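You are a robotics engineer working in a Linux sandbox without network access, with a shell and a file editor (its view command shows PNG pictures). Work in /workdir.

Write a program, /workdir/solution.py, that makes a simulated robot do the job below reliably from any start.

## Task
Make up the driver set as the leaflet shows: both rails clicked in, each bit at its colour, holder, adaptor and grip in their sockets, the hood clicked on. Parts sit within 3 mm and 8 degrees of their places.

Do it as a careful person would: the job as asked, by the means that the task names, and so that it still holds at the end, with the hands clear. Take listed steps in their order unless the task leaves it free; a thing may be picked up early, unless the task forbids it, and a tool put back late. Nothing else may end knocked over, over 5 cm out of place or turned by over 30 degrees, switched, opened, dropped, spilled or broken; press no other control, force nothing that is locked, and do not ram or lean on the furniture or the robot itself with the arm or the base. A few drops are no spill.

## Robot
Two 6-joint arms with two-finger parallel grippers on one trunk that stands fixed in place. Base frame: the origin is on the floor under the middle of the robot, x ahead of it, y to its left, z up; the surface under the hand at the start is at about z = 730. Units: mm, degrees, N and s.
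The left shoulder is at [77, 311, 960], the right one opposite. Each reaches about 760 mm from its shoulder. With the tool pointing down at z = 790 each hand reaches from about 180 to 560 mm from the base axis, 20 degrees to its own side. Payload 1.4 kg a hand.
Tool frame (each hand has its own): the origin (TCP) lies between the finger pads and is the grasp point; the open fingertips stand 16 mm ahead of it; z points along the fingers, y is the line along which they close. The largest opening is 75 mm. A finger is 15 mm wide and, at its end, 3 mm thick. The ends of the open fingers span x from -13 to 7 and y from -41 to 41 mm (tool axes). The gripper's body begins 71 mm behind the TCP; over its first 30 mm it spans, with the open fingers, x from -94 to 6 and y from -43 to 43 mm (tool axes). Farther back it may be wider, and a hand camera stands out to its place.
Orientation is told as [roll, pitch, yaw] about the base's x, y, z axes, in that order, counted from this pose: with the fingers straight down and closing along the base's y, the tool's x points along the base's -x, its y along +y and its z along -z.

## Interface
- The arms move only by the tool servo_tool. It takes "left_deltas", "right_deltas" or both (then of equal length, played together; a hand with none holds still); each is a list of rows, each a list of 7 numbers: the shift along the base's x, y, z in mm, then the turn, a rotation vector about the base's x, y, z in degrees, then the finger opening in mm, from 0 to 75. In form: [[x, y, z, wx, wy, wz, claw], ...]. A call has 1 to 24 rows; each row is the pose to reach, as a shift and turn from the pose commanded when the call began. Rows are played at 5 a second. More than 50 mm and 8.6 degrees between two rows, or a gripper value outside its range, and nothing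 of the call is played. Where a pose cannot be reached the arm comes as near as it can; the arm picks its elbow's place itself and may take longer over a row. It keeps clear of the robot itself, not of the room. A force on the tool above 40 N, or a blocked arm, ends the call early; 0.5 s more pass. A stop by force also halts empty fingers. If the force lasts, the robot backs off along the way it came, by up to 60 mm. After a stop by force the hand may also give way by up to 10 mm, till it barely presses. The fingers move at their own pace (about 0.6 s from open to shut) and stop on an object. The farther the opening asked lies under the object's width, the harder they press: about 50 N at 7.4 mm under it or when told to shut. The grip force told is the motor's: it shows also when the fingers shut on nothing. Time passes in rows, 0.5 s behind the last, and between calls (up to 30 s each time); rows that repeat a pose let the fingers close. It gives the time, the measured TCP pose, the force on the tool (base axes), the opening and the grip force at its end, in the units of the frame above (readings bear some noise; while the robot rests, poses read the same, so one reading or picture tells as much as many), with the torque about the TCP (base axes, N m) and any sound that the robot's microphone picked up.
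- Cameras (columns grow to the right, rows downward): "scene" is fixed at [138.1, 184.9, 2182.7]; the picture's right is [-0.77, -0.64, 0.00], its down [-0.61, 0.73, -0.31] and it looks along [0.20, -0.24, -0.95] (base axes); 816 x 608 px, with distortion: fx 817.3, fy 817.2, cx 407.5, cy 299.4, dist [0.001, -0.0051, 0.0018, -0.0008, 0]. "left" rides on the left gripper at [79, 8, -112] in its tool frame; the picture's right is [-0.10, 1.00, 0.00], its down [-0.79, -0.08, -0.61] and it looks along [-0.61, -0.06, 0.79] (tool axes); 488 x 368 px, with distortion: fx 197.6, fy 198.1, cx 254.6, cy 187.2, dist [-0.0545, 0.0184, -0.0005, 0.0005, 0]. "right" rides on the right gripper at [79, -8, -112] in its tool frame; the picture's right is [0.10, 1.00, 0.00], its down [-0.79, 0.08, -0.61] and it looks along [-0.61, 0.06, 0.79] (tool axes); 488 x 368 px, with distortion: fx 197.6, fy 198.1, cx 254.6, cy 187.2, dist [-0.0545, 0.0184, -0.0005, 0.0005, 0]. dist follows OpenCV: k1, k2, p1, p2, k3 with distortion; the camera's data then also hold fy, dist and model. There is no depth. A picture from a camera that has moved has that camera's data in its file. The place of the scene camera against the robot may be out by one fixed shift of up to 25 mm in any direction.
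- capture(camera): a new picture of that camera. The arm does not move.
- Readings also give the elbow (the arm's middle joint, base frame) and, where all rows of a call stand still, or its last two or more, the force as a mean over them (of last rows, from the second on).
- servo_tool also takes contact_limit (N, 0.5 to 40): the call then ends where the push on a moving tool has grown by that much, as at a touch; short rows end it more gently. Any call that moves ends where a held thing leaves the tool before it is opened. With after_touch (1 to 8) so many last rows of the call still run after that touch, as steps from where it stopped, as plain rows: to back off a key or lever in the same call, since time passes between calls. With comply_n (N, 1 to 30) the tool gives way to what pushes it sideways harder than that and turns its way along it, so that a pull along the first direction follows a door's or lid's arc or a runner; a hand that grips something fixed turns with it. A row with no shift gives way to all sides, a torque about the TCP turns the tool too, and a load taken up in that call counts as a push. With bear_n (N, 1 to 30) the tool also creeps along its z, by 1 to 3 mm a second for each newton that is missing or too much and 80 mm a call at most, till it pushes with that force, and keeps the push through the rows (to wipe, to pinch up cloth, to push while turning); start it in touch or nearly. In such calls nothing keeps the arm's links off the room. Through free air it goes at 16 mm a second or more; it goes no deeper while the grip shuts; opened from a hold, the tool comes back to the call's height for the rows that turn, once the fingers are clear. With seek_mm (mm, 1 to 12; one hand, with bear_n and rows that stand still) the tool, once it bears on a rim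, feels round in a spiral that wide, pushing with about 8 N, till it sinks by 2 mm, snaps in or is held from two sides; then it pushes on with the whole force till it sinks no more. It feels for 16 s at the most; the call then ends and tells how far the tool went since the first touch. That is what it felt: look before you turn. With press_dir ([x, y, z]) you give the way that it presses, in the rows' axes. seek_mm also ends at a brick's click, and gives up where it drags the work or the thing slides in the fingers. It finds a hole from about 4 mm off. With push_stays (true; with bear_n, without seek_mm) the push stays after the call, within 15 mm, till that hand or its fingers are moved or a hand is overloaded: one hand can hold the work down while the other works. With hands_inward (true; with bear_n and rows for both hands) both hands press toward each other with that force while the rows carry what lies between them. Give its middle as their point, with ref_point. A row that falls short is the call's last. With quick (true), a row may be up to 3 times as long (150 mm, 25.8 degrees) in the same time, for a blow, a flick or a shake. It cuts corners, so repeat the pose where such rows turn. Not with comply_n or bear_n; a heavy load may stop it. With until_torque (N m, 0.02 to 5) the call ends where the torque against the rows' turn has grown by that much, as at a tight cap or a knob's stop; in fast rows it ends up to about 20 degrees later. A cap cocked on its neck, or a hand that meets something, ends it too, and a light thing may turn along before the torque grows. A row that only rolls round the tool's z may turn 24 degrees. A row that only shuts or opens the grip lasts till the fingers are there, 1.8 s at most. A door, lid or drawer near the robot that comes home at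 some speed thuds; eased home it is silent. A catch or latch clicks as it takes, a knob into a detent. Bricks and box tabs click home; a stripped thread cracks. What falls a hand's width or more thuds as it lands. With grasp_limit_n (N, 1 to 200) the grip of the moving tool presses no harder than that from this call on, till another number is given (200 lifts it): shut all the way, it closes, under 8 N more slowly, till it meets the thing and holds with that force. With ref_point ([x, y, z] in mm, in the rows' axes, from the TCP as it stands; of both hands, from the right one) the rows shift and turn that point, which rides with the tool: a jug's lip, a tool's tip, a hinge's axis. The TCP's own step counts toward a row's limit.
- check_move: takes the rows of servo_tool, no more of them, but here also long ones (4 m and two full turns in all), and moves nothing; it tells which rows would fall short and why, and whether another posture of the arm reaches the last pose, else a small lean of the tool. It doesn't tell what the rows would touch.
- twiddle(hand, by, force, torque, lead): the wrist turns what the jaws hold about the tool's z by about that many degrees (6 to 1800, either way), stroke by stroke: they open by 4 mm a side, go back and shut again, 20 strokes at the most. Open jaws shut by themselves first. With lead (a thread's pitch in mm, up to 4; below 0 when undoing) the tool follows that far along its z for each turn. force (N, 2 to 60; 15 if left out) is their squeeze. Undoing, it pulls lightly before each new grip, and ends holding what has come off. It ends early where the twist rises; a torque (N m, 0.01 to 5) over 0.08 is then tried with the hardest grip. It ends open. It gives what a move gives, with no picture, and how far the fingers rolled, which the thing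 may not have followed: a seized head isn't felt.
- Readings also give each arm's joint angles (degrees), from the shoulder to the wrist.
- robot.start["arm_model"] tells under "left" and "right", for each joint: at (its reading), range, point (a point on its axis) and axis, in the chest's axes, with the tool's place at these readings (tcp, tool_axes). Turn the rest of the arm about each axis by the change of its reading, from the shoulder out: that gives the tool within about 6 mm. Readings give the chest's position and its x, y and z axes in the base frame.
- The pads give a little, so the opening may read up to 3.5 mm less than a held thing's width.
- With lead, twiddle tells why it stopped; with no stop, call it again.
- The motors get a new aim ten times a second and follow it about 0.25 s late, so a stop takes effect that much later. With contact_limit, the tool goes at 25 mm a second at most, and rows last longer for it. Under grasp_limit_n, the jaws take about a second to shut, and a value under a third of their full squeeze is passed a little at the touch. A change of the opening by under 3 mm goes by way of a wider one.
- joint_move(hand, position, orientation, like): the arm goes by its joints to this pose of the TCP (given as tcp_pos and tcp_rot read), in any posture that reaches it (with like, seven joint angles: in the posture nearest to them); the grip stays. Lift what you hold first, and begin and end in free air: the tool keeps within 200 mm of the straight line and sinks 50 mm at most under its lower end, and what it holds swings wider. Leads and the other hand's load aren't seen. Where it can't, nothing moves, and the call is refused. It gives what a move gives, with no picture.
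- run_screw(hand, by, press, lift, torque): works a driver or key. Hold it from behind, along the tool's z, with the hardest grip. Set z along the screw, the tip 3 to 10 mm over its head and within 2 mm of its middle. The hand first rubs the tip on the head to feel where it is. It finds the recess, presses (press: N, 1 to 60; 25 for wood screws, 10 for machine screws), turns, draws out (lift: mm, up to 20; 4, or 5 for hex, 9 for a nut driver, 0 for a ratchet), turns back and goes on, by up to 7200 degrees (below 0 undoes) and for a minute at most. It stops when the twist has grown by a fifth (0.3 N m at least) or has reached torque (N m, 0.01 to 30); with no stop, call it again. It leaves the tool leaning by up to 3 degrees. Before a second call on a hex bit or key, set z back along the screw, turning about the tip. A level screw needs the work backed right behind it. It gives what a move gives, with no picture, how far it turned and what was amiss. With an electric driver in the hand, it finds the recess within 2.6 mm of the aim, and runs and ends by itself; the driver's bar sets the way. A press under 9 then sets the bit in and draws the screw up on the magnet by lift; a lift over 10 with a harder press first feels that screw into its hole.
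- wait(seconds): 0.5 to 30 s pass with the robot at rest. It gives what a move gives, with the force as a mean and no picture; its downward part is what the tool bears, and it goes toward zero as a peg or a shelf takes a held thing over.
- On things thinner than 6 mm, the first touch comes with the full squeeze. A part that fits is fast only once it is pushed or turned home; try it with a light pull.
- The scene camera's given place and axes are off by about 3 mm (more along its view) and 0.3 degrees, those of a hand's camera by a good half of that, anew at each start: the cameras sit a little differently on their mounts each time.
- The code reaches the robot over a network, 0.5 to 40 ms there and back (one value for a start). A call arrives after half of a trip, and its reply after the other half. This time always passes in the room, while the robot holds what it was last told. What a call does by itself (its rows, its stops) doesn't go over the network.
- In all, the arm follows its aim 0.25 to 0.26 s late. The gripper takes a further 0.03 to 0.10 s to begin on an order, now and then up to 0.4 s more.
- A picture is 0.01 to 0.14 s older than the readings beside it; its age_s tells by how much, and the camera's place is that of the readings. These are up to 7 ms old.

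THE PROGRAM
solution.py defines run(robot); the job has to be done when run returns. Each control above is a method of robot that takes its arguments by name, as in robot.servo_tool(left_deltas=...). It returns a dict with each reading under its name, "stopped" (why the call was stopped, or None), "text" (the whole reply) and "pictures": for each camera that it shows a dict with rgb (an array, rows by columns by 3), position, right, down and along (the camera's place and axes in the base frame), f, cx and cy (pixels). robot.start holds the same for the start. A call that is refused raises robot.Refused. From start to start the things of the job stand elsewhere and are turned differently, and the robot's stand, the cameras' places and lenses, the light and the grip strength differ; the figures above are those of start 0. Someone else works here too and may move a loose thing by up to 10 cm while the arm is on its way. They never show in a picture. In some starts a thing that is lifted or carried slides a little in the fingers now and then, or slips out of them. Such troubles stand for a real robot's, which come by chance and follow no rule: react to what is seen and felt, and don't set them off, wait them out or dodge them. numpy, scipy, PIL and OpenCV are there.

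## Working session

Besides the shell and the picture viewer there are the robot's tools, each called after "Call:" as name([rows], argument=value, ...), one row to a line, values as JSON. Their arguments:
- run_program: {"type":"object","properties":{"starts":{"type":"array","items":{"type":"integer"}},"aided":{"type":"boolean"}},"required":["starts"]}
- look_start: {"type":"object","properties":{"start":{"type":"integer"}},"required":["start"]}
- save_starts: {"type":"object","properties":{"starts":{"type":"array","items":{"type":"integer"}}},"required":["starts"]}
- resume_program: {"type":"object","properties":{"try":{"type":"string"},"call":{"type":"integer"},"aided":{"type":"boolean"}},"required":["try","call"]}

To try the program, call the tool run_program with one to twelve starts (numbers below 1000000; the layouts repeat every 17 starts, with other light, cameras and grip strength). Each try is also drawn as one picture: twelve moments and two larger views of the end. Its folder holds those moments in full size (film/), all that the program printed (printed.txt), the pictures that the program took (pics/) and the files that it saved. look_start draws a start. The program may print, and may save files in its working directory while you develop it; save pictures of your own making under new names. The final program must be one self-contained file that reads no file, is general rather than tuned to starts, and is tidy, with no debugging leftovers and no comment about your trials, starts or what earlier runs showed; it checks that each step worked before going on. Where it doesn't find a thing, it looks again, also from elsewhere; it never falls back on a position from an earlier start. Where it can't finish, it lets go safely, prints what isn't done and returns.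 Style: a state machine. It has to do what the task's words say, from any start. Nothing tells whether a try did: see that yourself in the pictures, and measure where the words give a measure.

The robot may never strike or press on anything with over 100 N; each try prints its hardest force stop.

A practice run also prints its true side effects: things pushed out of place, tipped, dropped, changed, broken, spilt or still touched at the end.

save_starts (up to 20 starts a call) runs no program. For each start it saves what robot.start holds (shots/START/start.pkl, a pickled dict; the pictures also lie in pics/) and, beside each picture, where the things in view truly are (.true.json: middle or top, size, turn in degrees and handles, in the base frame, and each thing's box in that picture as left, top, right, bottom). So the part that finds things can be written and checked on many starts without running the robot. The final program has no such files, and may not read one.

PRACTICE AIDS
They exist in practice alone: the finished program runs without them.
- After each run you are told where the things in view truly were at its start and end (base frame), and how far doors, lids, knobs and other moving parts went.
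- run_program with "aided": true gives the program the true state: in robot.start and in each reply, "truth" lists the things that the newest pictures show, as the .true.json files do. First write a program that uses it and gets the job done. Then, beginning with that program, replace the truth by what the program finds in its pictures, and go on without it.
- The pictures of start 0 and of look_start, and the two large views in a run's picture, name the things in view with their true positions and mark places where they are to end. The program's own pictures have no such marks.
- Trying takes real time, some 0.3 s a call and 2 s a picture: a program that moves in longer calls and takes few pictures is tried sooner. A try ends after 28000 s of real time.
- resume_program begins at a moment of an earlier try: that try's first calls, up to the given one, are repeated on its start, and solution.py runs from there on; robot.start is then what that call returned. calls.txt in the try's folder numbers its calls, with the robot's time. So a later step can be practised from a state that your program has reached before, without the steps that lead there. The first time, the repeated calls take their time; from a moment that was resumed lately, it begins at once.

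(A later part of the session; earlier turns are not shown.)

```bash
cd /workdir; cat src/50_arm.py src/60_bench.py
```

```text
# ---------------------------------------------------------------------------------------------
# One arm. "tool" is the pose that the motors tell, "true" the pose that the pictures have shown.
# ---------------------------------------------------------------------------------------------

LAG = np.array([0.27, 1.42, 0.72, 0.68, 0.72, 0.68])        # how far friction holds each joint back
DROOP = np.array([0.0, 0.2, 0.05, 0.0, 0.0, 0.0])           # where in that band gravity leaves it
TRAIL = np.array([0.0, 0.0, 0.0, 0.5, 0.5, 0.5])            # by how many rows the wrist is later than the arm
STICTION = np.array([0.5, 0.6, 0.35, 0.2, 0.1, 0.1])        # what a tap needs beyond the lag to move a joint
TAP_GAIN = np.array([2.0, 1.5, 2.0, 2.5, 3.3, 3.3])         # and beyond that for each degree of the step
JERK = np.array([0.11, 0.15, 0.2, 0.08, 0.05, 0.05])        # how uncertain that step is
SPRING = np.array([70.0, 70.0, 70.0, 10.0, 10.0, 10.0])     # the joints' stiffness, N m per radian
WIDE_OPEN = 75.0
Pace = collections.namedtuple("Pace", "most gather shed")   # a row's length, and how fast that grows and shrinks
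CROSSING, RISING, SINKING, CREEPING = Pace(1, 0.4, 0.16), Pace(0.6, 0.045, 0.3), Pace(0.6, 0.2, 0.035), Pace(0.07, 0, 0)


class Setback(Exception):
    """A step did not go as planned."""


class Sag:
    """Learns from pictures how far the hand truly is from its readings, posture by posture."""

    STEADY = np.array([0.8, 1.0, 1.2, 2.0, 1.8, 1.8]) ** 2
    CHANGING = np.array([0.25, 0.5, 0.6, 0.9, 0.7, 0.5]) ** 2
    SLACK = np.array([0.15, 0.1, 0.1, 0.2, 0.1, 0.1]) ** 2
    SHIFT = np.diag([12.0, 12.0, 4.0, 0.0, 0.0, 0.0]) ** 2
    FRAME = np.diag([3.0, 3.0, 3.0, 0.3, 0.3, 0.3]) ** 2
    SPAN = np.array([45.0, 35.0, 45.0, 45.0, 40.0, 70.0])

    def __init__(self, chain):
        self.chain = chain
        self.travel = 0.0
        self.looks = []
        self.shift = np.zeros(3)            # the part of the error that no posture changes

    def site(self, angles, travel):
        return angles[None], self.chain.rates(angles)[None], np.array([travel])

    def likeness(self, these, those):
        (qa, ja, ta), (qb, jb, tb) = these, those
        near = np.exp(-0.5 * np.sum(((qa[:, None] - qb) / self.SPAN) ** 2, axis=2))[..., None]
        recent = np.exp(-np.abs(ta[:, None] - tb) / 4.0)[..., None]
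        joints = self.STEADY + near * self.CHANGING + recent * self.SLACK
        blocks = np.einsum("aij,abj,bkj->aibk", ja, joints, jb)
        blocks += (0.5 + 0.5 * near[:, None]) * self.FRAME[None, :, None, :] + self.SHIFT[None, :, None, :]
        return blocks.reshape(6 * len(qa), 6 * len(qb))

    def learn(self, angles, error, spread):
        if len(self.looks) >= 45:
            older = self.sites[0][:-3] / self.SPAN
            gaps = np.linalg.norm(older[:, None] - older, axis=2) + 99 * np.tri(len(older))
            del self.looks[gaps.min(1).argmin()]
        self.looks.append((self.site(angles, self.travel), error, spread))
        sites, errors, spreads = zip(*self.looks)
        self.sites = [np.concatenate(column) for column in zip(*sites)]
        self.inverse = np.linalg.inv(self.likeness(self.sites, self.sites) + block_diag(*spreads))
        self.weights = self.inverse @ np.concatenate(errors)
        self.shift = ((self.SHIFT + 0.75 * self.FRAME) @ self.weights.reshape(-1, 6).sum(0))[:3]

    def expect(self, angles, travel=0.0):
        """The likely error at these angles, reached after that much more travel, and its covariance."""
        here = self.site(angles, self.travel + travel)
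        own = self.likeness(here, here)
        if not self.looks:
            return np.zeros(6), own
        shared = self.likeness(here, self.sites)
        return shared @ self.weights, own - shared @ self.inverse @ shared.T


class Arm:
    def __init__(self, robot, side):
        self.robot, self.side = robot, side
        self.chain = Chain(robot.start, side)
        self.sag = Sag(self.chain)
        self.angles, self.heard = self.chain.zero, ""
        self.take(robot.start)
        self.command, self.claw = self.angles, min(self.opening, WIDE_OPEN)
        self.bias, self.stickier = np.zeros(6), np.zeros((3, 6))
        self.mount = inverse(self.tool) @ camera_pose(robot.start["pictures"][side])
        self.calibrated, self.adrift, self.parked, self.load = False, False, False, None

    def take(self, reply):
        rot = Rotation.from_euler("xyz", reply[self.side + "_tcp_rot"], degrees=True).as_matrix()
        self.note(pose(reply[self.side + "_tcp_pos"], rot @ TOOL_DOWN),
                  np.array(reply[self.side + "_joint angles"])[JOINTS])
        self.opening = reply[self.side + "_opening"]
        self.heard += str(reply.get("heard", ""))
        self.force = np.array(reply[self.side + "_contact_force"])  #D

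    def note(self, tool, rough):
        """Sharpens the rounded joint angles with the tool's pose."""
        rates = self.chain.rates(rough)
        angles = rough + np.linalg.solve(rates.T @ rates + np.eye(6),
                                         rates.T @ step_between(self.chain.forward(rough), tool))
        self.sag.travel += np.abs(angles - self.angles).max()
        self.angles, self.tool = angles, self.chain.forward(angles)
        self.true = nudged(self.tool, self.sag.expect(angles)[0])

    def solve(self, frames):
        """Rough joint angles for true poses, and the room that they leave."""
        return self.chain.solve(shifted(frames, -self.sag.shift))

    def angles_for(self, frame):
        """The joint readings at which the hand truly has this pose."""
        angles = self.solve(frame)[0]
        for _ in range(3):
            error = self.sag.expect(angles, np.abs(angles - self.angles).max())[0]
            angles = self.chain.solve(nudged(frame, -error))[0]
        return angles

    def send(self, commands, claws=None):
        """Plays joint commands, with more rows put between any two that lie too far apart."""
        claws = np.broadcast_to(self.claw if claws is None else claws, len(commands)).clip(0, WIDE_OPEN)
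        rows = [(self.command, self.claw)]
        for command, claw in zip(np.clip(commands, self.chain.low + 0.3, self.chain.high - 0.3), claws):
            step = step_between(*self.chain.forward(np.array([rows[-1][0], command])))
            count = int(max(length(step[:3]) / 46, length(step[3:]) / 8.0)) + 1
            rows += [(between, float(claw)) for between in np.linspace(rows[-1][0], command, count + 1)[1:]]
        for first in range(1, len(rows), 24):
            some, aim = rows[first:first + 24], self.chain.forward(self.command)
            deltas = [step_between(aim, self.chain.forward(command)).tolist() + [claw] for command, claw in some]
            reply = self.robot.servo_tool(**{self.side + "_deltas": deltas})
            self.take(reply)
            self.command, self.claw = some[-1]
            if reply["stopped"]:
                self.command, self.bias, self.adrift = self.angles, np.zeros(6), True
                raise Setback(reply["stopped"])

    def rows_along(self, path, pace):
        """Commands for a path of joint angles: paced, and set ahead of each joint by its friction."""
        path = np.array([self.angles] + list(path))
        frames = self.chain.forward(path)
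        steps = np.array([step_between(a, b) for a, b in zip(frames, frames[1:])])
        cost = np.hypot(np.linalg.norm(steps[:, :3], axis=1) / 42, np.linalg.norm(steps[:, 3:], axis=1) / 7.5)
        along, marks = np.r_[0, np.cumsum(cost + 1e-6)], [0]
        while marks[-1] < along[-1]:
            count = np.arange(np.count_nonzero(marks) + 1)
            marks = np.cumsum(np.minimum(pace.most, 0.07 + np.minimum(pace.gather * count, pace.shed * count[::-1])))
        marks = marks * along[-1] / marks[-1]
        wanted = np.array([np.interp(marks, along, column) for column in path.T]).T
        lead, rows = np.clip(self.command - self.bias - self.angles + DROOP, -LAG, LAG), []
        for before, angles, after in zip(np.vstack([path[0], wanted]), wanted, np.vstack([wanted[1:], wanted[-1]])):
            lead = np.clip(lead + 8 * (angles - before), -LAG, LAG)
            rows.append(angles + lead - DROOP + TRAIL * (after - angles))
        return rows

    def line(self, start, goal):
        """Joint angles along the straight line between two postures."""
        first, last = self.chain.forward(np.array([start, goal]))
        step = step_between(first, last)
        shares = np.linspace(0, 1, int(length(step[:3]) / 10 + length(step[3:]) / 3) + 2)
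        return list(self.chain.solve([nudged(first, step * share) for share in shares])[0][1:])

    def move(self, frames, pace, claw=None):
        """Takes the hand along straight lines through these true poses."""
        path = [self.angles]
        for frame in frames:
            path += self.line(path[-1], self.angles_for(frame))
        rows = self.rows_along(path[1:], pace)
        self.bias, self.parked = np.zeros(6), False
        self.send(rows + [rows[-1], 0.3 * rows[-1] + 0.7 * (path[-1] - DROOP)], claw)
        if length(step_between(self.tool, self.chain.forward(path[-1]))[:3]) > 18:
            self.adrift = True
            raise Setback("the hand fell short")

    def tap(self, step):
        """Turns joints by small steps: a short jolt frees each, and for a longer step a pull follows it."""
        way, size, start = np.sign(step).astype(int), np.abs(step), self.angles
        lag = LAG + self.stickier[way, range(6)]
        rest = np.where(way, start + step - DROOP, self.command)
        jolt = np.where(way, start - DROOP + way * (lag + STICTION + TAP_GAIN * np.minimum(size, 0.35)), rest)
        pull = rest + way * lag * (size > 0.45)
        self.send([jolt] + [pull, pull] * int(size.max() > 0.45) + [rest])
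        short = np.clip(size - way * (self.angles - start), -0.3, 0.3)
        self.stickier[way, range(6)] = np.clip(lag - LAG + short, -0.6, 0.9)

    def trim(self, point, wish, weights, near):
        """Makes a small step (shift of a point on the tool, turn) by those joints that can make it most exactly.
        Tells how much of it is left."""
        rates, start = weights @ self.chain.rates(self.angles, point - self.sag.shift), self.angles
        for _ in range(8):
            left, best = weights @ wish - rates @ (self.angles - start), (np.inf, None)
            for chosen in itertools.product((0.0, 1.0), repeat=6):
                some = rates * chosen
                step = np.linalg.solve(some.T @ some + 0.02 * np.eye(6), some.T @ left)
                cost = np.sum((some @ step - left) ** 2) + np.sum((some * JERK) ** 2)
                best = min(best, (cost, step * (np.abs(step) > 0.03)), key=lambda pair: pair[0])
            if left @ left - best[0] < near ** 2:
                break
            self.tap(best[1])
        log("  trimmed", weights @ wish - rates @ (self.angles - start))  #D
        return length(weights @ wish - rates @ (self.angles - start))

    def swing(self, point):
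        """How a point of the tool moves for a degree of the shoulder alone."""
        return self.chain.rates(self.angles, point - self.sag.shift)[:3, 1]

    def dip(self, point, depth):
        """Lowers a point by the shoulder alone, so that it keeps to its arc however the joints stick."""
        rows = self.rows_along([self.angles - np.eye(6)[1] * depth / self.swing(point)[2]], CREEPING)
        self.send(rows + rows[-1:] * 2)

    def press(self, point, step, force, claw=None):
        """Moves a point of the tool by a step (shift, turn about it) while it pushes down with this force."""
        goal = nudged(pose(point), np.asarray(step, float)) @ pose(-point) @ self.true
        target = self.angles + self.solve(goal)[0] - self.solve(self.true)[0]
        rates = np.degrees(self.chain.rates(self.angles, point - self.sag.shift)[2]) / 1000
        bias = np.degrees(-force * rates / SPRING)
        rows = self.rows_along(self.line(self.angles, target), CREEPING)
        rows += [rows[-1]] * 2
        shares = np.minimum(np.arange(1, len(rows) + 1) / (len(rows) - 1), 1)[:, None]
        rows, self.bias = rows + self.bias + shares * (bias - self.bias), bias
        self.send(rows, None if claw is None else np.interp(range(len(rows)), (0, len(rows) - 2), (self.claw, claw)))

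    def relax(self):
        self.bias = np.zeros(6)
        self.send([self.angles])

    def set_claw(self, claw):
        self.send([self.command], claw)

    def reset_aim(self, frame):
        """Goes to a pose in free air by a call that makes the commanded pose known again."""
        command = np.clip(self.angles_for(frame), self.chain.low + 2, self.chain.high - 2) - DROOP
        aim = self.chain.forward(command)
        rot = Rotation.from_matrix(aim[:3, :3] @ TOOL_DOWN).as_euler("xyz", degrees=True)
        self.take(self.robot.joint_move(hand=self.side, position=aim[:3, 3].tolist(), orientation=rot.tolist(),
                                        like=np.insert(command, 2, 0).tolist()))
        self.command, self.bias, self.adrift = command, np.zeros(6), False

    def picture(self):
        """A view from the hand's camera, at the pose that is expected and with the play that this has."""
        reply = self.robot.capture(camera=self.side)
        picture = reply["pictures"][self.side]
        self.heard += str(reply.get("heard", ""))
        view = View(picture, self.true, self.mount)
        view.play = np.linalg.inv(2 * self.sag.expect(self.angles)[1] + np.diag([0.5, 0.5, 0.5, 0.2, 0.2, 0.2]) ** 2)
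        return view

    def learn(self, view):
        """Takes in what the picture itself, without the expectation, tells of the hand's pose."""
        weight = np.linalg.inv(view.spread)
        spread = np.linalg.inv(weight - view.play + stiffness([30, 30, 30, 10, 10, 10]))
        error = step_between(self.tool, self.true) + spread @ weight @ step_between(self.true, view.frame)
        self.sag.learn(self.angles, error, spread + np.diag([0.05, 0.05, 0.05, 0.02, 0.02, 0.02]) ** 2)
        self.true = view.frame


# ---------------------------------------------------------------------------------------------
# The bench: what is known of the things on the table, kept up to date by looking.
# ---------------------------------------------------------------------------------------------

BOARD_TOP = 740.0
CASE_PLAY = np.array([0.15, 0.15, 0.01, 0.01, 0.01, 0.06])      # how far each may have moved since the last look
SEAT_PLAY = np.array([0.3, 0.3, 0.1, 0.1, 0.1, 0.3])
ASKEW_PLAY = np.array([1.0, 1.0, 1.0, 2.0, 2.0, 2.0])


def held_play(arm, down, across, swing):
    """Weights for the pose of a held part, which can slide between the pads and swing about them."""
    fall = -upward(arm.true) @ arm.true[:3, :3]
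    lever = np.radians(np.cross(EY, arm.load.anchor[:3, 3] - 8 * EZ))
    ways = np.array([np.r_[fall, 0, 0, 0] * down, np.r_[np.cross(EY, fall), 0, 0, 0] * across, np.r_[lever, EY] * swing])
    return np.linalg.inv(ways.T @ ways + np.diag([0.05, 0.25, 0.05, 0.25, 0.05, 0.25]) ** 2)


class Bench:
    def __init__(self):
        self.parts = set_of_parts()
        self.board, self.case = Body(board_shape(), None), Body(case_shape(), None, CASE_PLAY)
        self.leaflet = Body(leaflet_shape(), None, used=False)
        self.view = self.ground = self.sought = None

    def locate(self, view):
        """Finds the board, with the case on it, and the leaflet behind it in a view from afar."""
        outline = Body(Shape(self.board.shape.pieces + self.case.shape.pieces[:9]), pose((500, -50, BOARD_TOP)))
        places = lattice(range(380, 620, 6), range(-260, 200, 6), [BOARD_TOP])
        sweep(view, [outline], outline, level_poses(places, range(-4, 5, 2)), 3.0)
        outline.play = np.array([5, 5, 5, 0.1, 0.1, 1])
        search(view, [outline], outline)
        outline.play = np.array([15, 15, 15, 0.3, 0.3, 1])
        fit([view], [outline], (4.0, 2.0, 1.5))
        log("board", outline.frame[:3, 3], outline.match)  #D
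        if outline.match < 0.3:
            return False
        level = level_poses([(*outline.frame[:2, 3], BOARD_TOP)], [azimuth(outline.frame[:, 0])])[0]
        view.frame = level @ inverse(outline.frame) @ view.frame
        self.board.frame = self.case.frame = level

        both = [Body(outline.shape, level, used=False), Body(self.leaflet.shape, level @ pose((230, 0, -BOARD_THICK)))]
        places = lattice(range(190, 300, 4), range(-150, 150, 4), [-BOARD_THICK])
        sweep(view, both, both[1], level @ level_poses(places, range(-10, 11, 2)), 2.0)
        both[1].play = np.array([5, 5, 0.1, 0.1, 3, 2])
        fit([view], both, (4.0, 2.0, 1.5))
        self.leaflet.frame = both[1].frame
        self.ground = Relief(self.board, [self.board, self.case, self.leaflet])
        log("leaflet", step_between(level, self.leaflet.frame), both[1].match)  #D
        return True

    @property
    def top(self):
        return self.board.frame[2, 3]

    def on_board(self, x, y, z=0.0):
        return carry(self.board.frame, (x, y, z))

    def lying(self):
        """The parts whose places are known and that no hand holds."""
        return [part for part in self.parts if part.found and not part.on_hand]

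    def relief(self, without=None):
        """All that a hand could run into. A part that went missing may still be where it was."""
        parts = [part for part in self.parts if part.frame is not None and not part.on_hand and part is not without]
        return Relief(self.board, [self.board, self.case, self.leaflet] + parts)

    def seat_of(self, part):
        """Where a part's foot belongs. A bit's seat goes with its rail."""
        seat = self.case.frame @ part.seat
        if part.rail is not None and part.rail.seated:
            seat = part.rail.frame @ inverse(self.nearest_seat(part.rail, part.rail.frame)) @ seat
        return seat

    def nearest_seat(self, part, frame):
        """The part's seat, turned so that it is most like this pose."""
        seats = self.seat_of(part) @ part.seats()
        return seats[(seats[:, :3, 0] @ frame[:3, 0]).argmax()]

    def bodies(self, arm):
        """The bodies that this hand's camera can meet, each with its play, and the poses that some are tied to."""
        ties = {}
        for part in self.lying():
            part.used = not part.seated or isinstance(part, Block)
            if not part.seated:
                part.play = ASKEW_PLAY if part.askew else part.resting_play(part.frame, 1.0, 2.0)
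            elif part.used:
                part.play, ties[part] = SEAT_PLAY, self.nearest_seat(part, part.frame)
            else:
                part.play, part.frame = None, self.seat_of(part)
        held = [] if arm.load is None else [arm.load]
        for part in held:
            part.used, part.play, ties[part] = True, held_play(arm, 0.15, 0.08, 0.1), part.anchor
        opening = max([arm.opening] + [part.breadth(part.frame) for part in held])
        fingers = Body(finger_shape(opening), np.eye(4), on_hand=True, used=False)
        return [self.board, self.case, self.leaflet, fingers] + self.lying() + held, ties

    def calibrate(self, arm):
        """Finds out from the fingers, open and half shut, how the camera sits on the hand."""
        frame, play = np.eye(4), np.array([1.8, 1.5, 1.8, 0.2, 0.2, 0.2])
        for claw in (20, WIDE_OPEN):
            arm.set_claw(claw)
            view, fingers = arm.picture(), Body(finger_shape(arm.opening), frame, play, on_hand=True)
            view.play = None
            fit([view], [fingers, self.board.backdrop(), self.case.backdrop(), self.leaflet], (4.0, 2.0, 1.5))
            frame, play = fingers.frame, np.linalg.inv(fingers.spread)
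        arm.mount, arm.calibrated = inverse(frame) @ arm.mount, True
        log("calib", arm.side, step_between(np.eye(4), frame), fingers.match)  #D

    def look(self, arm, survey=True):
        """Takes a picture and learns from it where the hand is and, in a survey, what has changed."""
        view = self.view = arm.picture()
        bodies, ties = self.bodies(arm)
        placed = self.place(view, bodies, ties, (8.0,) * survey + (4.0, 2.0, 1.5))
        shot(arm, view, bodies, placed)  #D
        if placed:
            arm.learn(view)
        elif self.sought in self.lying() and not self.sought.seated:
            self.sought.play = self.sought.resting_play(self.sought.frame, 3.0, 3.0)
            fit([view.fixed()], [body.backdrop() for body in bodies if body is not self.sought] + [self.sought])
        if isinstance(arm.load, Peg) or (survey and arm.load is not None):
            self.follow_slide(view, bodies, arm, 0.1 if survey else 0.2)
        if survey and placed:
            self.take_stock(view, arm)
            for part in self.lying():
                if isinstance(part, Rail) and not part.seated:
                    self.read_faces(view, self.bodies(arm)[0], part)
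        return placed

    def place(self, view, bodies, ties, reaches):
        """Fits the view, searching ever more widely, till the board and the case are seen where they should be."""
        before, play = {item: item.frame for item in [view] + bodies}, view.play
        unsure = np.trace(np.linalg.inv(play)[:3, :3]) > 12
        for attempt, wider in enumerate((1, 1, 2, 2, 3)):
            if attempt or unsure:
                view.play = play / wider ** 2
                search(view, bodies, view, (6.0, 4.0, 2.5, 1.5) if attempt else (4.0, 2.5, 1.5), attempt)
            view.play = play
            fit([view], bodies, reaches, {**before, **ties})
            seen = self.board.seen + self.case.seen
            view.match = (self.board.seen * self.board.match + self.case.seen * self.case.match) / max(seen, 1e-6)
            view.attempt, view.seen = attempt, seen  #D
            if view.match > 0.46 and seen > 8:
                return True
            for item, frame in before.items():
                item.frame = frame
        return False

    @staticmethod
    def follow_slide(view, bodies, arm, margin):
        """Finds a held part anew if it has slid between the pads: straight down, or a long one also along them
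        and swinging. The new pose has to fit better by the margin."""
        part, up = arm.load, upward(arm.true) @ arm.true[:3, :3]
        small, down, any_way = ((2, 2, 2), 0), ((6, 0.1, 0.1), 0), ((8, 0.2 + part.span / 100, 7), 0.05)
        for spreads, more in (down,) if isinstance(part, Peg) else (small, down, any_way):
            trial = Body(part.shape, part.anchor, held_play(arm, *spreads), on_hand=True)
            scene = [body.backdrop() for body in bodies if body is not part] + [trial]
            if spreads[0] < 3:
                fit([view.fixed()], scene, (4.0,), {trial: part.anchor})
            elif part.match < 0.7:
                search(view, scene, trial, (2.5, 1.5))
            fit([view.fixed()], scene, (2.5, 1.5), {trial: part.anchor})
            rise = up @ (carry(trial.frame, part.middle) - carry(part.anchor, part.middle))
            can_be = rise < (2.5 if isinstance(part, Peg) else 6) and carry(trial.frame, part.shape.cloud)[:, 2].min() < TIP - 2
            if (can_be and trial.match > max(part.match + margin + more, 0.45)
                    and trial.seen * trial.match > part.seen * part.match + 1.5):
                log("slid", part.name, step_between(part.anchor, trial.frame), part.match, trial.match, part.seen, trial.seen)  #D
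                part.frame = part.anchor = trial.frame
                part.seen, part.match = trial.seen, trial.match
            if part.match > 0.75:
                break

    def take_stock(self, view, arm):
        """Looks for the parts that are missing, and anew for those that do not fit where they were."""
        near = [part for part in self.lying() if not part.seated and part.seen > 12
                and length(part.centre - view.camera[:3, 3]) < SIGHT - 30]
        doubted = [part for part in near if part.match < 0.3
                   or (isinstance(part, Block) and part.seen > 60 and (part.match < 0.6 or part is self.sought))]
        missing = doubted + [part for part in self.parts if not part.found]
        for part in doubted:
            log("doubt", part.name, part.seen, part.match)  #D
            part.found = False
        if not missing:
            return
        finder = Finder(view.fixed(), self.bodies(arm)[0], self.ground)
        for part, trial in finder.assign(missing, self.sought):
            moved = np.inf if part.frame is None else length(carry(trial.frame, part.middle) - part.centre)
            if part in doubted and moved > 10 and trial.match < part.match + 0.1:
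                continue
            stayed = moved < 5 and trial.frame[2, 2] * part.frame[2, 2] > 0.9
            if stayed and isinstance(part, Peg):
                trial.frame = pose(trial.frame[:3, 3], part.frame[:3, :3])
            if moved > 30 and isinstance(part, Rail):
                part.clues = []
            part.keyed = trial.in_hole or (stayed and part.keyed)
            part.frame, part.askew, part.rivals, part.found = trial.frame, trial.askew, trial.rivals, True
            part.match = trial.match
            log("found", part.name, carry(inverse(self.board.frame), part.centre), part.frame[2, :3], trial.colour, trial.match, trial.askew, part.keyed)  #D
        for part in doubted:
            if not part.found and part.match > 0.3:
                part.found = all(length(other.centre - part.centre) > 30 for other in self.lying()
                                 if other.name == part.name)

    @staticmethod
    def read_faces(view, bodies, rail):
        """Notes which of the rail's faces that are in plain sight have holes, and which have none."""
        others = [body for body in bodies if body is not rail]
        for frame in rail.doubles(rail.frame) if rail.match > 0.5 else []:
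            rows = carry(inverse(view.camera) @ frame, rail.ROW + lattice(range(-8, 9, 2), (-2, 0, 2), [0])[:, None])
            pixels, row = view.pixels(rows), rows[len(rows) // 2]
            facing = -unit(row.mean(0)) @ view.camera[:3, :3].T @ frame[:3, 2]
            if facing > 0.4 and length(row.mean(0)) < SIGHT + 50 and view.inside(pixels).all() and (
                    view.cast(others, view.pixels(row))[1] > row[:, 2] - 3).all():
                steps = np.diff(np.log(view.read(pixels).mean(2) + 10)) * (1, -1, 1, -1, 1, -1)
                contrast = np.abs(np.median(steps, axis=1)).max()
                rail.clues.append((frame[:3, 2], 3 if contrast > 0.35 else -1))
                if rail.votes([frame])[0] < 4: log("face", frame[:3, 2], facing, contrast)  #D
        rail.turn_right()

    def check_seats(self, arm, parts):
        """What the last view tells of each of these seated parts that it shows: how plainly its colours are there,
        and by what step it is off its seat."""
        view, bodies, told = self.view.fixed(), self.bodies(arm)[0], {}
        gain = colour_gain(view, bodies)
        for part in parts:
            others = [body.backdrop() for body in bodies if body is not part]
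            trial = Body(part.shape, part.frame, np.array([1, 1, 3, 2, 2, 2]))
            fit([view], others + [trial], (4.0, 2.0, 1.5))
            if trial.seen > 12:
                told[part] = np.r_[presence(view, others, trial, gain), carry(trial.frame, part.middle) - part.centre]
                log("check", part.name, told[part], trial.seen, trial.match)  #D
        return told
```

```bash
cd /workdir; cat src/34_kinds.py
```

```text
# ---------------------------------------------------------------------------------------------
# The parts: how each kind can lie, be held and go into its place.
# ---------------------------------------------------------------------------------------------

def jaws_at(point, axes, drop):
    """The tool's pose when its pads hold a point and their lowest corner is that far below it."""
    x, _, z = -upward(pose(axes=axes)) @ axes
    pad = 4.4 * x
    return pose(point - axes @ (pad, 0, (TIP * z + TIP_HALF * abs(x) - drop - pad * x) / z), axes)


class Grasps:
    """Ways to hold a part: the tool's pose on it, the jaws' width, a cost, whether the part may be seated
    so, and whether this is one of the plain ways that are reckoned with for taking it anew."""

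    def __init__(self, rows):
        self.rows = list(rows)
        self.tools, self.widths, self.costs, self.final, self.plain = (np.array(column) for column in zip(*self.rows))

    def only(self, chosen):
        return Grasps(itertools.compress(self.rows, chosen))


class Part(Body):
    """A loose thing. In the case its foot goes to seat, passing the rim of its place at the height entry."""

    def __init__(self, name, shape, seat, entry):
        super().__init__(shape, None)
        self.name, self.seat, self.entry = name, pose(seat, turn(-90 * EZ)), entry
        self.middle, self.span = np.array([0, 0, shape.cloud[:, 2].max() / 2]), np.ptp(shape.cloud[:, 0])
        self.found = self.seated = self.askew = self.keyed = self.racked = False
        self.anchor = self.rail = self.lead_in = self.lost_at = None
        self.misses, self.rivals, self.refuted = [], [], []
        self.tries = self.searches = self.finds = self.strokes = 0
        self.free_shape = self.held_shape = self.outline = shape
        self.sweeps = [(300, 7, 12)]        # how its edges are sought near its colours: poses, shift, turn

    @property
    def centre(self):
        return carry(self.frame, self.middle)

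    def refuted_at(self, centre):
        """Whether the jaws have told that what stands there is something else."""
        return any(length(centre - place) < 8 for place in self.refuted)

    def set_held(self, held):
        self.on_hand, self.shape = held, self.held_shape if held else self.free_shape

    def held_by(self, tool, final):
        """The grasp that the jaws end in when they shut at this pose on the part."""
        frame = self.squared(inverse(tool))
        return inverse(frame), self.breadth(frame), 0.0, final, False


class Peg(Part):
    """A round part that is held at its waist. lead_in: how far a six-sided foot goes in at any turn."""

    def __init__(self, name, shape, seat, entry, width, waist, lead_in=None):
        super().__init__(name, shape, seat, entry)
        self.width, self.waist, self.lead_in = width, waist, lead_in
        self.weights = np.array([1, 1, 0.25, 0.25, 0.25, 0.12 if lead_in else 0.02])
        self.lying = pose((-waist, 0, width / 2), turn(90 * EY))
        self.rests = [(np.eye(4), [0]), (self.lying, range(0, 360, 10))]

    def resting_play(self, frame, shift, spin):
        return np.array([shift, shift, 0.1, 0.3, 0.3, 0.01 if frame[2, 2] > 0.9 else spin])

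    def doubles(self, frame):
        """This resting pose and those that look much like it."""
        flipped = frame @ pose((0, 0, 2 * self.waist), turn(180 * EX))
        return [frame] if frame[2, 2] > 0.9 else [frame, flipped]

    def breadth(self, frame):
        return self.width

    def seats(self):
        """Turns about its axis at which it may go in."""
        return level_poses([(0, 0, 0)], range(0, 360, 60 if self.keyed else 20))

    def stages(self):
        """Poses in which it can rest, each with a pose from which it comes to rest so when it is let go."""
        return [(np.eye(4), np.eye(4)), (self.lying, self.lying)]

    def grasps(self):
        rows, radius = [], self.width / 2
        for heading, lean, drop in lattice(range(0, 360, 15), (-10, 0, 10, 20, 30, 40, 50), (9.5, 5.5)):
            tool = jaws_at((0, 0, self.waist), tool_axes(heading, lean), drop)
            rows.append((tool, self.width, 0.8 * (drop < 7), lean >= 0, drop > 7))
        for heading, lean, tilt, floor in lattice((0, 180), (-37, -33, -29, -25, -15, 0, 15, 25, 33, 38),
                                                  (0, 15, -15), (0.5, 2.8)):
            drop = (radius - floor - (radius + TIP_THICK) * abs(np.sin(np.radians(tilt)))) / np.cos(np.radians(tilt))
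            if drop > 2.4:
                tool = jaws_at((0, 0, radius), turn(EX * tilt) @ tool_axes(heading, lean), drop)
                rows.append((inverse(self.lying) @ tool, self.width, 0.5 + max(5 - drop, 0), False, tilt == 0))
        return Grasps(rows)

    def squared(self, frame):
        """A pose in the hand, made such as the shut jaws leave it."""
        waist, axis = carry(frame, (0, 0, self.waist)), frame[:3, 2]
        axes = turn(np.degrees(np.cross(axis, unit(axis * (1, 0, 1))))) @ frame[:3, :3]
        return pose(waist * (1, 0, 1) - axes[:, 2] * self.waist, axes)


class Block(Part):
    """A long box that is held across its width. floor: how far above its foot the fingers have to end."""

    def __init__(self, name, shape, seat, entry, size, floor, rolls=(0,)):
        super().__init__(name, shape, seat, entry)
        self.size, self.width, self.floor = size, size[1], floor
        self.weights = np.array([1, 0.8, 0.25, size[0] / 250, 0.3, size[0] / 140])
        self.rolls, self.faces = rolls, [self.rolled(roll) for roll in rolls]
        self.rests = [(face, np.arange(0, 360, 500 / size[0])) for face in self.faces[::2]]

    def rolled(self, angle):
        """Its pose on a floor when it is rolled about its length."""
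        cos, sin = np.abs(turn(EX * angle)[1:, 1])
        axes = turn(EX * angle)
        return pose(EZ * (self.size[1] * sin + self.size[2] * cos) / 2 - axes @ self.middle, axes)

    def resting_play(self, frame, shift, spin):
        return np.array([shift, shift, 0.1, 0.1, 0.1, spin * 50 / self.size[0]])

    def doubles(self, frame):
        """This resting pose and those that look much like it."""
        frames = np.array([frame @ pose(self.middle, turn(EX * roll)) @ pose(-self.middle) for roll in self.rolls])
        lows = carry_each(frames, self.shape.cloud)[..., 2].min(1)
        return shifted(frames, np.outer(lows[0] - lows, EZ))

    def breadth(self, frame):
        """How wide it is between the jaws at this pose in the hand."""
        return self.size[1 + int(abs(frame[1, 2]) > abs(frame[1, 1]))]

    def seats(self):
        return level_poses([(0, 0, 0)], (0, 180))

    def stages(self):
        return [(face, face) for face in self.faces]

    def grasps(self):
        rows, leans = [], (-12, 0, 10, 20, 28, 35) + (41,) * (self.size[2] < 30)
        for face in self.faces:
            upright = face is self.faces[0]
            wide, high = self.size[1:] if abs(face[2, 2]) > 0.5 else self.size[:0:-1]
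            level = {self.floor: 0.0, max(high - 26, 3.0): 0.0} if upright else {3.0: 0.0, high - 6.0: 0.7}
            for tilt in (0, 8, -8, 15, -15, 21, -21, 26, -26, 29, -29, 32, -32, 35, -35, 38, -38):
                cos, sin, side = np.cos(np.radians(tilt)), np.sin(np.radians(tilt)), np.copysign(0.5, tilt)
                ends = level if tilt == 0 else {max(high - (wide * abs(sin) + 11) / cos - 2, 0.4): 1.0}
                for (floor, cost), heading, lean, along in itertools.product(
                        ends.items(), (0, 180), leans, (0, 9, -9, 18, -18, 33, -33)):
                    near = np.array([along, -side * wide, floor + TIP_THICK * abs(sin)])
                    rise = high - near[2]
                    width, overlap = wide * cos + rise * abs(sin), rise * cos - wide * abs(sin)
                    if overlap > 1.0 and width < 69:
                        tipped = turn(EX * tilt)
                        point = near + tipped @ (0, side * width, 4)
                        tool = jaws_at(point, tipped @ tool_axes(heading, lean), 4)
                        rows.append((inverse(face) @ tool, width, cost + (along / 24) ** 2 + 12 * sin ** 2 + 8 / overlap,
                                     upright and floor >= self.floor and abs(along) < 20,
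                                     tilt == 0 and abs(along) in (0, 18 * (upright and floor >= self.floor))))
        return Grasps(rows)

    def squared(self, frame):
        """A pose in the hand, made such as the shut jaws leave it. Sloping jaws roll it about its lower edge."""
        across = frame[:3, 1 + int(abs(frame[1, 2]) > abs(frame[1, 1]))]
        roll = angle_between(across, EY * across[1])
        axes = turn(unit(np.cross(across, EY * across[1])) * roll) @ frame[:3, :3]
        corners = lattice([0], (-0.5, 0.5), (-0.5, 0.5)) * self.size * (roll > 6)
        pivot = max(corners, key=lambda corner: abs(frame[1, :3] @ corner) + 0.01 * frame[2, :3] @ corner)
        middle = carry(frame, self.middle + pivot) - axes @ pivot
        return pose(middle * (1, 0, 1) - axes @ self.middle, axes)


class Rail(Block):
    """It can lie on any long face. Only its holes tell which: clues are votes on the way that they face."""

    ROW = lattice(range(-33, 34, 11), [0], [14])            # its holes and the flats between them

    def __init__(self, y):
        super().__init__("rail", rail_shape(), (RAIL_X, y, PLATE), 5.1, (88, 16, 14), 7.7, (0, 180, 90, -90))
        self.clues, self.sweeps = [], [(1800, (34, 17), 14), (150, 3, 4)]
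        self.outline = Shape(self.shape.pieces[:1])

    def votes(self, frames):
        return np.array([sum(vote for way, vote in self.clues if way @ frame[:3, 2] > 0.7) for frame in frames])

    @property
    def unread(self):
        """Whether it is still open which way its holes face."""
        votes = self.votes(self.doubles(self.frame))
        return votes.max() <= 0 and np.count_nonzero(votes) < 2

    def turn_right(self, allowed=lambda frame: True):
        """Of the allowed poses that look alike, takes on the one that fits the clues best."""
        frames = list(filter(allowed, self.doubles(self.frame))) or [self.frame]
        self.frame = frames[self.votes(frames).clip(-1, 9).argmax()]

    def stages(self):
        """It can also be let go on an edge, to tip over."""
        tips = (0, 34), (0, -34), (90, 28), (-90, -28)
        return super().stages() + [(self.rolled(roll), self.rolled(roll + lean)) for roll, lean in tips]


def set_of_parts():
    """The parts in the leaflet's order."""
    parts = [Rail(47), Rail(-47)]
    parts += [Peg(name + " bit", bit_shape(COLOURS[name]), (RAIL_X, y, 8), 12, 12, 31, 3) for name, y in BIT_PLACES.items()]
    parts.append(Peg("holder", holder_shape(), (SOCKET_X, 60, PLATE), 13, 12, 38, 2))
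    for number, (bit, colours) in enumerate(zip(parts[2:], COLOURS.values())):
        bit.rail, bit.held_shape = parts[number // 4], held_bit_shape(colours)
    for peg in parts[2:]:
        peg.racked = True
    return parts + [Peg("adaptor", adaptor_shape(), (SOCKET_X, 0, PLATE), 13, 13, 29, 2),
                    Peg("grip", grip_shape(), (SOCKET_X, -60, PLATE), 11.6, 20, 26),
                    Block("hood", hood_shape(), (LIP_X, 0, PLATE), 6.2, (200, 58, 60), 34.0)]
```

```bash
cd /workdir; cat src/25_parts.py src/32_relief.py
```

```text
# ---------------------------------------------------------------------------------------------
# The things of the job. The board's and the case's origin is under the middle of the case, with
# the colour patches toward +x; a part's origin is the middle of its foot.
# ---------------------------------------------------------------------------------------------

WOOD, BROWN, BROWN_SIDE = (175, 145, 95), (120, 85, 54), (70, 43, 21)
TEAL, TEAL_SIDE, DARK, STEEL = (25, 41, 42), (15, 24, 22), (18, 17, 16), (42, 34, 26)
UNKNOWN = (78, 100, 92)                     # taken for whatever no model covers: the table's colour
COLOURS = {"red": ((171, 38, 38), (110, 17, 12)), "orange": ((219, 110, 45), (142, 58, 14)),       # top, side
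           "yellow": ((224, 188, 36), (158, 120, 14)), "green": ((45, 108, 45), (39, 86, 32)),
           "blue": ((34, 68, 135), (27, 46, 90)), "purple": ((83, 49, 115), (52, 27, 63)),
           "pink": ((215, 126, 143), (155, 80, 90)), "white": ((225, 222, 205), (180, 172, 150))}
BIT_PLACES = dict(zip(COLOURS, (80.0, 58.0, 36.0, 14.0, -14.0, -36.0, -58.0, -80.0)))
RACK_HOLES = [(x, y) for x in (-20, 40) for y in (180, 220, 260, 300)]
STAND_HOLES = [(-35, -180), (-35, -235)]
BOARD_X, BOARD_Y, BOARD_THICK = (-100, 180), (-400, 400), 10.0
PLATE, RAIL_X, SOCKET_X, LIP_X = 5.9, 7.0, -16.5, -5.0


def spot(width, height, at=(0, 0), trust=1.0):
    """A round hole, as it looks from above."""
    return rod(width, (height, height + 0.05), DARK, None, at, trust)


def board_shape():
    pieces = [box(BOARD_X, BOARD_Y, (-BOARD_THICK, 0), WOOD, (120, 90, 50), 2.0),
              box(about(-87, 14), about(333.5, 107), (0, 0.05), (205, 200, 190)),
              box(about(-35, 28), about(-207.5, 105), (0, 13.9), BROWN, BROWN_SIDE)]
    pieces += [box(about(x, 28), about(240, 170), (0, 13.9), BROWN, BROWN_SIDE) for x in (-20, 40)]
    pieces += [spot(8.5, 13.9, at) for at in RACK_HOLES + STAND_HOLES]
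    for a, b in itertools.product((1, -1), repeat=2):
        pieces += [box(sorted((a * 50, a * 25)), sorted((b * 113, b * 105)), (0, 3.2), BROWN, BROWN_SIDE),
                   box(sorted((a * 50, a * 42)), sorted((b * 113, b * 88)), (0, 3.2), BROWN, BROWN_SIDE)]
    return Shape(pieces)


def case_shape():
    pieces = [box(about(0, 82), about(0, 208), (0, PLATE), TEAL, TEAL_SIDE)]
    pieces += [box(about(34.1, 13.2), about(y, 17.3), (PLATE, PLATE + 0.05), COLOURS[name][0])
               for name, y in BIT_PLACES.items()]
    for y, top, side in ((60, (170, 170, 170), (35, 50, 52)), (0, (160, 135, 45), (35, 42, 20))):
        at = (SOCKET_X, y)
        pieces += [rod(15, (PLATE, 17.9), side, None, at, 0), rod(15, (17.9, 18.9), top, side, at),
                   hexagon(7, (18.9, 18.95), DARK, None, at)]
    at, top, side = (SOCKET_X, -60.1), (190, 90, 55), (120, 50, 28)
    pieces += [rod(25.3, (PLATE, 15.5), top, side, at, 0.3), rod(25.3, (15.5, 17.5), top, side, at),
               rod(21.2, (17.5, 17.55), (95, 38, 20), None, at)]
    walls = [((-32, -30), (-97.5, 97.5), 12.1), ((20, 22), (-97.5, 97.5), 12.1), ((-32, 22), (95.5, 97.5), 12.1),
             ((-32, 22), (-97.5, -95.5), 12.1), ((-3.4, -1.4), (-93, 93), 11), ((15.4, 17.4), (-93, 93), 11)]
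    pieces += [box(x, y, (PLATE, top), TEAL, (19, 36, 41), 0.3) for x, y, top in walls]
    return Shape(pieces)


def rail_shape():
    holes = [hexagon(8, (14, 14.05), (25, 25, 27), None, (x, 0), corner=30) for x in (-33, -11, 11, 33)]
    return Shape([box(about(0, 88), about(0, 16), (0, 14), (98, 101, 101), (56, 53, 48))] + holes)


def bit_shape(colours):
    return Shape([rod(6.9, (0, 23), STEEL, trust=0.6), rod(11.9, (23, 37.7), *colours),
                  rod((6.6, 4.5), (37.7, 49.5), (75, 68, 58), trust=0.1)])


def held_bit_shape(colours):
    """Between the fingers its top is in shade and its shank mirrors the board."""
    return Shape([rod(6.9, (0, 23), (88, 78, 62), trust=0.4), rod(11.9, (23, 37.7), (42, 38, 38), colours[1]),
                  rod((6.6, 4.5), (37.7, 49.5), DARK, trust=0.3)])


def holder_shape():
    """Its body mirrors what is around it; the shank and the hole in its top show best."""
    return Shape([rod(6.9, (0, 22), (50, 38, 24)), rod(12, (22, 53), (127, 105, 73), trust=0.15),
                  rod(12, (53, 54), (225, 220, 205), (127, 105, 73), trust=0.4), spot(7.2, 54, trust=1.5)])


def adaptor_shape():
    return Shape([rod(7, (0, 21.7), (98, 62, 12)), rod(12.8, (21.7, 34.9), (160, 130, 45), (105, 69, 13)),
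                  rod(7.2, (34.9, 45), (180, 155, 65), (103, 66, 11), trust=0.1)])


def grip_shape():
    orange = (125, 51, 23)
    return Shape([rod((17, 20.3), (0, 5), orange), rod(20.3, (5, 13), orange), rod(20.6, (13, 25), (18, 16, 15)),
                  rod(20.3, (25, 28), orange), rod((20.3, 14.5), (28, 37), orange),
                  rod(10.9, (37, 50), (150, 165, 185), (55, 60, 58)), spot(7, 50)])


def hood_shape():
    """The clear walls hardly show; its red rim and its label do."""
    red, rim = (150, 70, 50), (0, 1.7)
    return Shape([box((-101, 101), (-29.7, -27.7), rim, red), box((-101, 101), (27.7, 29.7), rim, red),
                  box((-101, -99), (-29.7, 29.7), rim, red), box((99, 101), (-29.7, 29.7), rim, red),
                  box(about(0, 61), about(0, 16.4), (60.1, 60.2), (52, 72, 76))],
                 [box(about(x, 25), about(0, 58), (0, 60), DARK) for x in np.arange(-87.5, 88, 25)])


def leaflet_shape():
    """The sloping sheet; its origin is the middle of its lower edge."""
    sheet, stand = (Piece(*([(x, y, z) for x, z in ((0, 0), (148, 261), (149, 261), (back, 0))] for y in (-212, 212)),
                          (215, 210, 195)) for back in (1, 149))
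    return Shape([sheet], [stand])


def finger_shape(opening):
    """The fingers as the hand's camera sees them, and a mask over the gripper's body."""
    grey = (52, 52, 54)
    pieces = [box((-100, 12), about(0, max(96, opening + 60)), (-135, -44), grey, None, 0)]
    for s in (1, -1):
        rings = [[(near, s * (opening / 2 + inner), z), (near, s * (opening / 2 + outer), z),
                  (far, s * (opening / 2 + outer), z), (far, s * (opening / 2 + inner), z)]
                 for z, near, far, inner, outer in ((14.1, 7.6, -4.3, -0.4, 2.5), (-12.2, 7.3, -28.3, 0.2, 7.3),
                                                    (-44.5, 6.7, -60, 1.0, 21.3))]
        pieces += [Piece(rings[0], rings[1], grey), Piece(rings[1], rings[2], grey)]
    return Shape(pieces)


# ---------------------------------------------------------------------------------------------
# Free room: a map of heights, and the hand as a cloud of points.
# ---------------------------------------------------------------------------------------------

TIP, TIP_HALF, TIP_THICK = 16.2, 7.3, 3.5   # a fingertip: ahead of the TCP, half its width, its thickness
TRUNK = 200.0, 850.0                        # how far forward and how high the robot's stand is kept clear
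MARGINS = ((1, 0.2), (3, 2.5), (9, 8.0), (20, 18.0))        # grades of clearance: sideways, upward


class Relief:
    """How high things stand around the board, as it is and widened by each grade of clearance."""

    def __init__(self, board, bodies):
        self.corner = np.r_[board.frame[:2, 3] - (400, 750), 0]
        self.height = np.full((850, 1500), board.frame[2, 3] - BOARD_THICK, np.float32)
        self.height[:max(int(TRUNK[0] - self.corner[0]), 0)] = TRUNK[1]
        for body in bodies:
            for piece in body.shape.bulk:
                self.add(piece, shifted(body.frame, -self.corner))
        grown, done, self.grades = self.height, 0, []
        for sideways, upward in MARGINS:
            size = (2 * (sideways - done) + 1,) * 2
            grown = cv2.dilate(grown, cv2.getStructuringElement(cv2.MORPH_ELLIPSE if sideways < 10 else 0, size))
            self.grades.append(grown + np.float32(upward))
            done = sideways
        self.grades = np.array(self.grades)

    def add(self, piece, frame):
        corners = carry(frame, piece.corners)
        low = np.clip(np.floor(corners[:, :2].min(0)), 0, self.height.shape).astype(int)
        high = np.clip(np.ceil(corners[:, :2].max(0)) + 1, 0, self.height.shape).astype(int)
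        if (high <= low).any():
            return
        covered = np.zeros(high - low, np.uint8)
        cv2.fillConvexPoly(covered, cv2.convexHull(np.int32((corners[:, 1::-1] - low[::-1]) * 8)), 1, cv2.LINE_8, 3)
        x, y = np.ogrid[low[0]:high[0], low[1]:high[1]]
        top = np.full(covered.shape, corners[:, 2].max())
        for normal, offset in zip(piece.normals @ frame[:3, :3].T, piece.offsets):
            if normal[2] > 0.3:
                top = np.minimum(top, (offset + normal @ frame[:3, 3] - normal[0] * x - normal[1] * y) / normal[2])
        patch = self.height[low[0]:high[0], low[1]:high[1]]
        np.maximum(patch, top, out=patch, where=covered > 0, casting="unsafe")

    def cells(self, points):
        at = np.clip(points[..., :2] - np.float32(self.corner[:2] - 0.5), 0, np.float32(self.height.shape) - 1)
        return at[..., 0].astype(np.int32), at[..., 1].astype(np.int32)

    def under(self, points):
        return self.height[self.cells(points)]

    def touches(self, points, grade):
        """Which points lack the clearance of their grade."""
        return points[..., 2] < self.grades[(grade, *self.cells(points))]

    def laid(self, part, frame):
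        """The pose in which a part comes to rest from this one, lowered and tipped."""
        points, centre = carry(frame, part.shape.skin), carry(frame, part.middle)
        points = points[points[:, 2] < min(centre[2], points[:, 2].min() + 12)]
        rise, to_x, to_y = linprog([1, 0, 0], -np.c_[np.ones(len(points)), points[:, :2] - centre[:2]],
                                   points[:, 2] - self.under(points), bounds=[(None, None), (-0.5, 0.5), (-0.5, 0.5)]).x
        return nudged(pose(centre), np.r_[0, 0, rise, np.degrees([to_y, -to_x, 0])]) @ pose(-centre) @ frame


def hand_cloud():
    """Points on the shut hand, how each moves with the opening, and the grade of clearance it needs."""
    points, sides, grades = [], [], []
    depths, fars, thicks = (-44.5, -12.2, 0, 10, TIP), (-60, -28.3, -17, -8.5, -TIP_HALF), (21.3, 7.3, 5, 3.6, TIP_THICK)
    for side, z in itertools.product((1, -1), (TIP, 12, 7, 2, -4, -12, -22, -33, -44.5)):
        far, thick = np.interp(z, depths, fars), np.interp(z, depths, thicks)
        across = np.linspace(TIP_HALF, far, 4 if z > 0 else 5)
        ring = [(x, side * thick, z) for x in across] + [(x, 0, z) for x in across[[0, -1]]]
        points, sides, grades = points + ring, sides + [side / 2] * len(ring), grades + [int(z < -5)] * len(ring)
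    body = [(x, y, z) for x, y, z in lattice(np.linspace(-94, 8, 6), np.linspace(-46, 46, 5), (-64, -100))
            if abs(y) > 40 or abs(x + 43) > 45]
    body += [(50 * np.cos(a) - 44, 50 * np.sin(a), z) for a, z in lattice(np.arange(8) * np.pi / 4, (-140, -190, -240))]
    body += [(79, 0, -112) + turn(-EY * 37.6) @ corner for corner in lattice((-17, 17), (-25, 0, 25), (-22, 3))]
    body += [(25, 0, -145), (55, 0, -135)]
    return (np.float32(points + body), np.float32(np.outer(sides + [0] * len(body), EY)),
            np.array(grades + [2] * len(body)))


HAND, HAND_SPREAD, HAND_GRADES = hand_cloud()


def hand_at(tools, openings):
    """The hand's cloud at each of these poses and openings."""
    return carry_each(tools, HAND + np.float32(openings).reshape(-1, 1, 1) * HAND_SPREAD)


def upward(tool):
    """The way out of a grasp: as steep as can be in the plane of the pads."""
    return unit(EZ - tool[2, 1] * tool[:3, 1])


def opened(tools, gap):
    """Where a hand with sloping jaws has to be so that its lower finger stays put as they open."""
    return shifted(tools, gap * np.clip(tools[..., 2:3, 1] / 0.25, -1, 1) * tools[..., :3, 1])
```

```bash
cd /workdir; cat dev/show.sh; ls runs | tail -12; ls runs/024_start14; grep -nE "^ *[0-9.]+ +[0-9]+ +(APPROACH|DRAW|GRASP|CARRY|SET|LET|FIND|EXAM|RECOVER|CLICK)|SETBACK|pick|stroke|shut|found rail|doubt|way" runs/024_start14/out.txt | cut -c1-190 | head -70
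```

```text
#!/bin/bash
# show.sh RUN from to : compact log
awk -v a=$2 -v b=$3 '$1>=a && $1<=b' /workdir/runs/$1/out.txt | grep -v -E 'CHOOSE|look . +m (0.[6-9].|1.00) n [0-9]* a 0 +$' | sed -E 's/  +/ /g; s/([ [-])0\.([0-9])/\1.\2/g; s/ a 0//; s/TRUE-EST/TE/' | cut -c1-140
023_start12
023_start14
023_start16
023_start2
023_start3
023_start6
024_start1
024_start12
024_start14
024_start15
024_start29
024_start48
calls.pkl
calls.txt
film
film.png
out.txt
pics
printed.txt
shots.pkl
solution.py
20:15 found rail [209.4 17.1 -2.0] [0.00 -1.00 -0.00] 1.05 0.56 False False
26:17 found rail [71.0 -27.6 6.8] [-0.00 -0.00 1.00] 1.18 0.78 False False
46:23   pick right l40 t-37 False [8.7]
48:26 doubt rail 89.00 0.76
49:26 found rail [208.5 16.2 -2.0] [0.00 1.00 -0.00] 0.47 0.76 False False
60:38   shut 0.00 [-24.2 7.0 35.4]
61:38 SETBACK the jaws are empty
67:42 doubt rail 155.00 0.59
78:48 doubt hood 87.00 0.51
126:82 doubt hood 71.00 0.55
152:102 found rail [220.2 70.4 -2.0] [0.00 1.00 0.00] 0.27 0.74 False False
161:104 doubt rail 154.00 0.56
172:110 doubt rail 81.00 0.37
```

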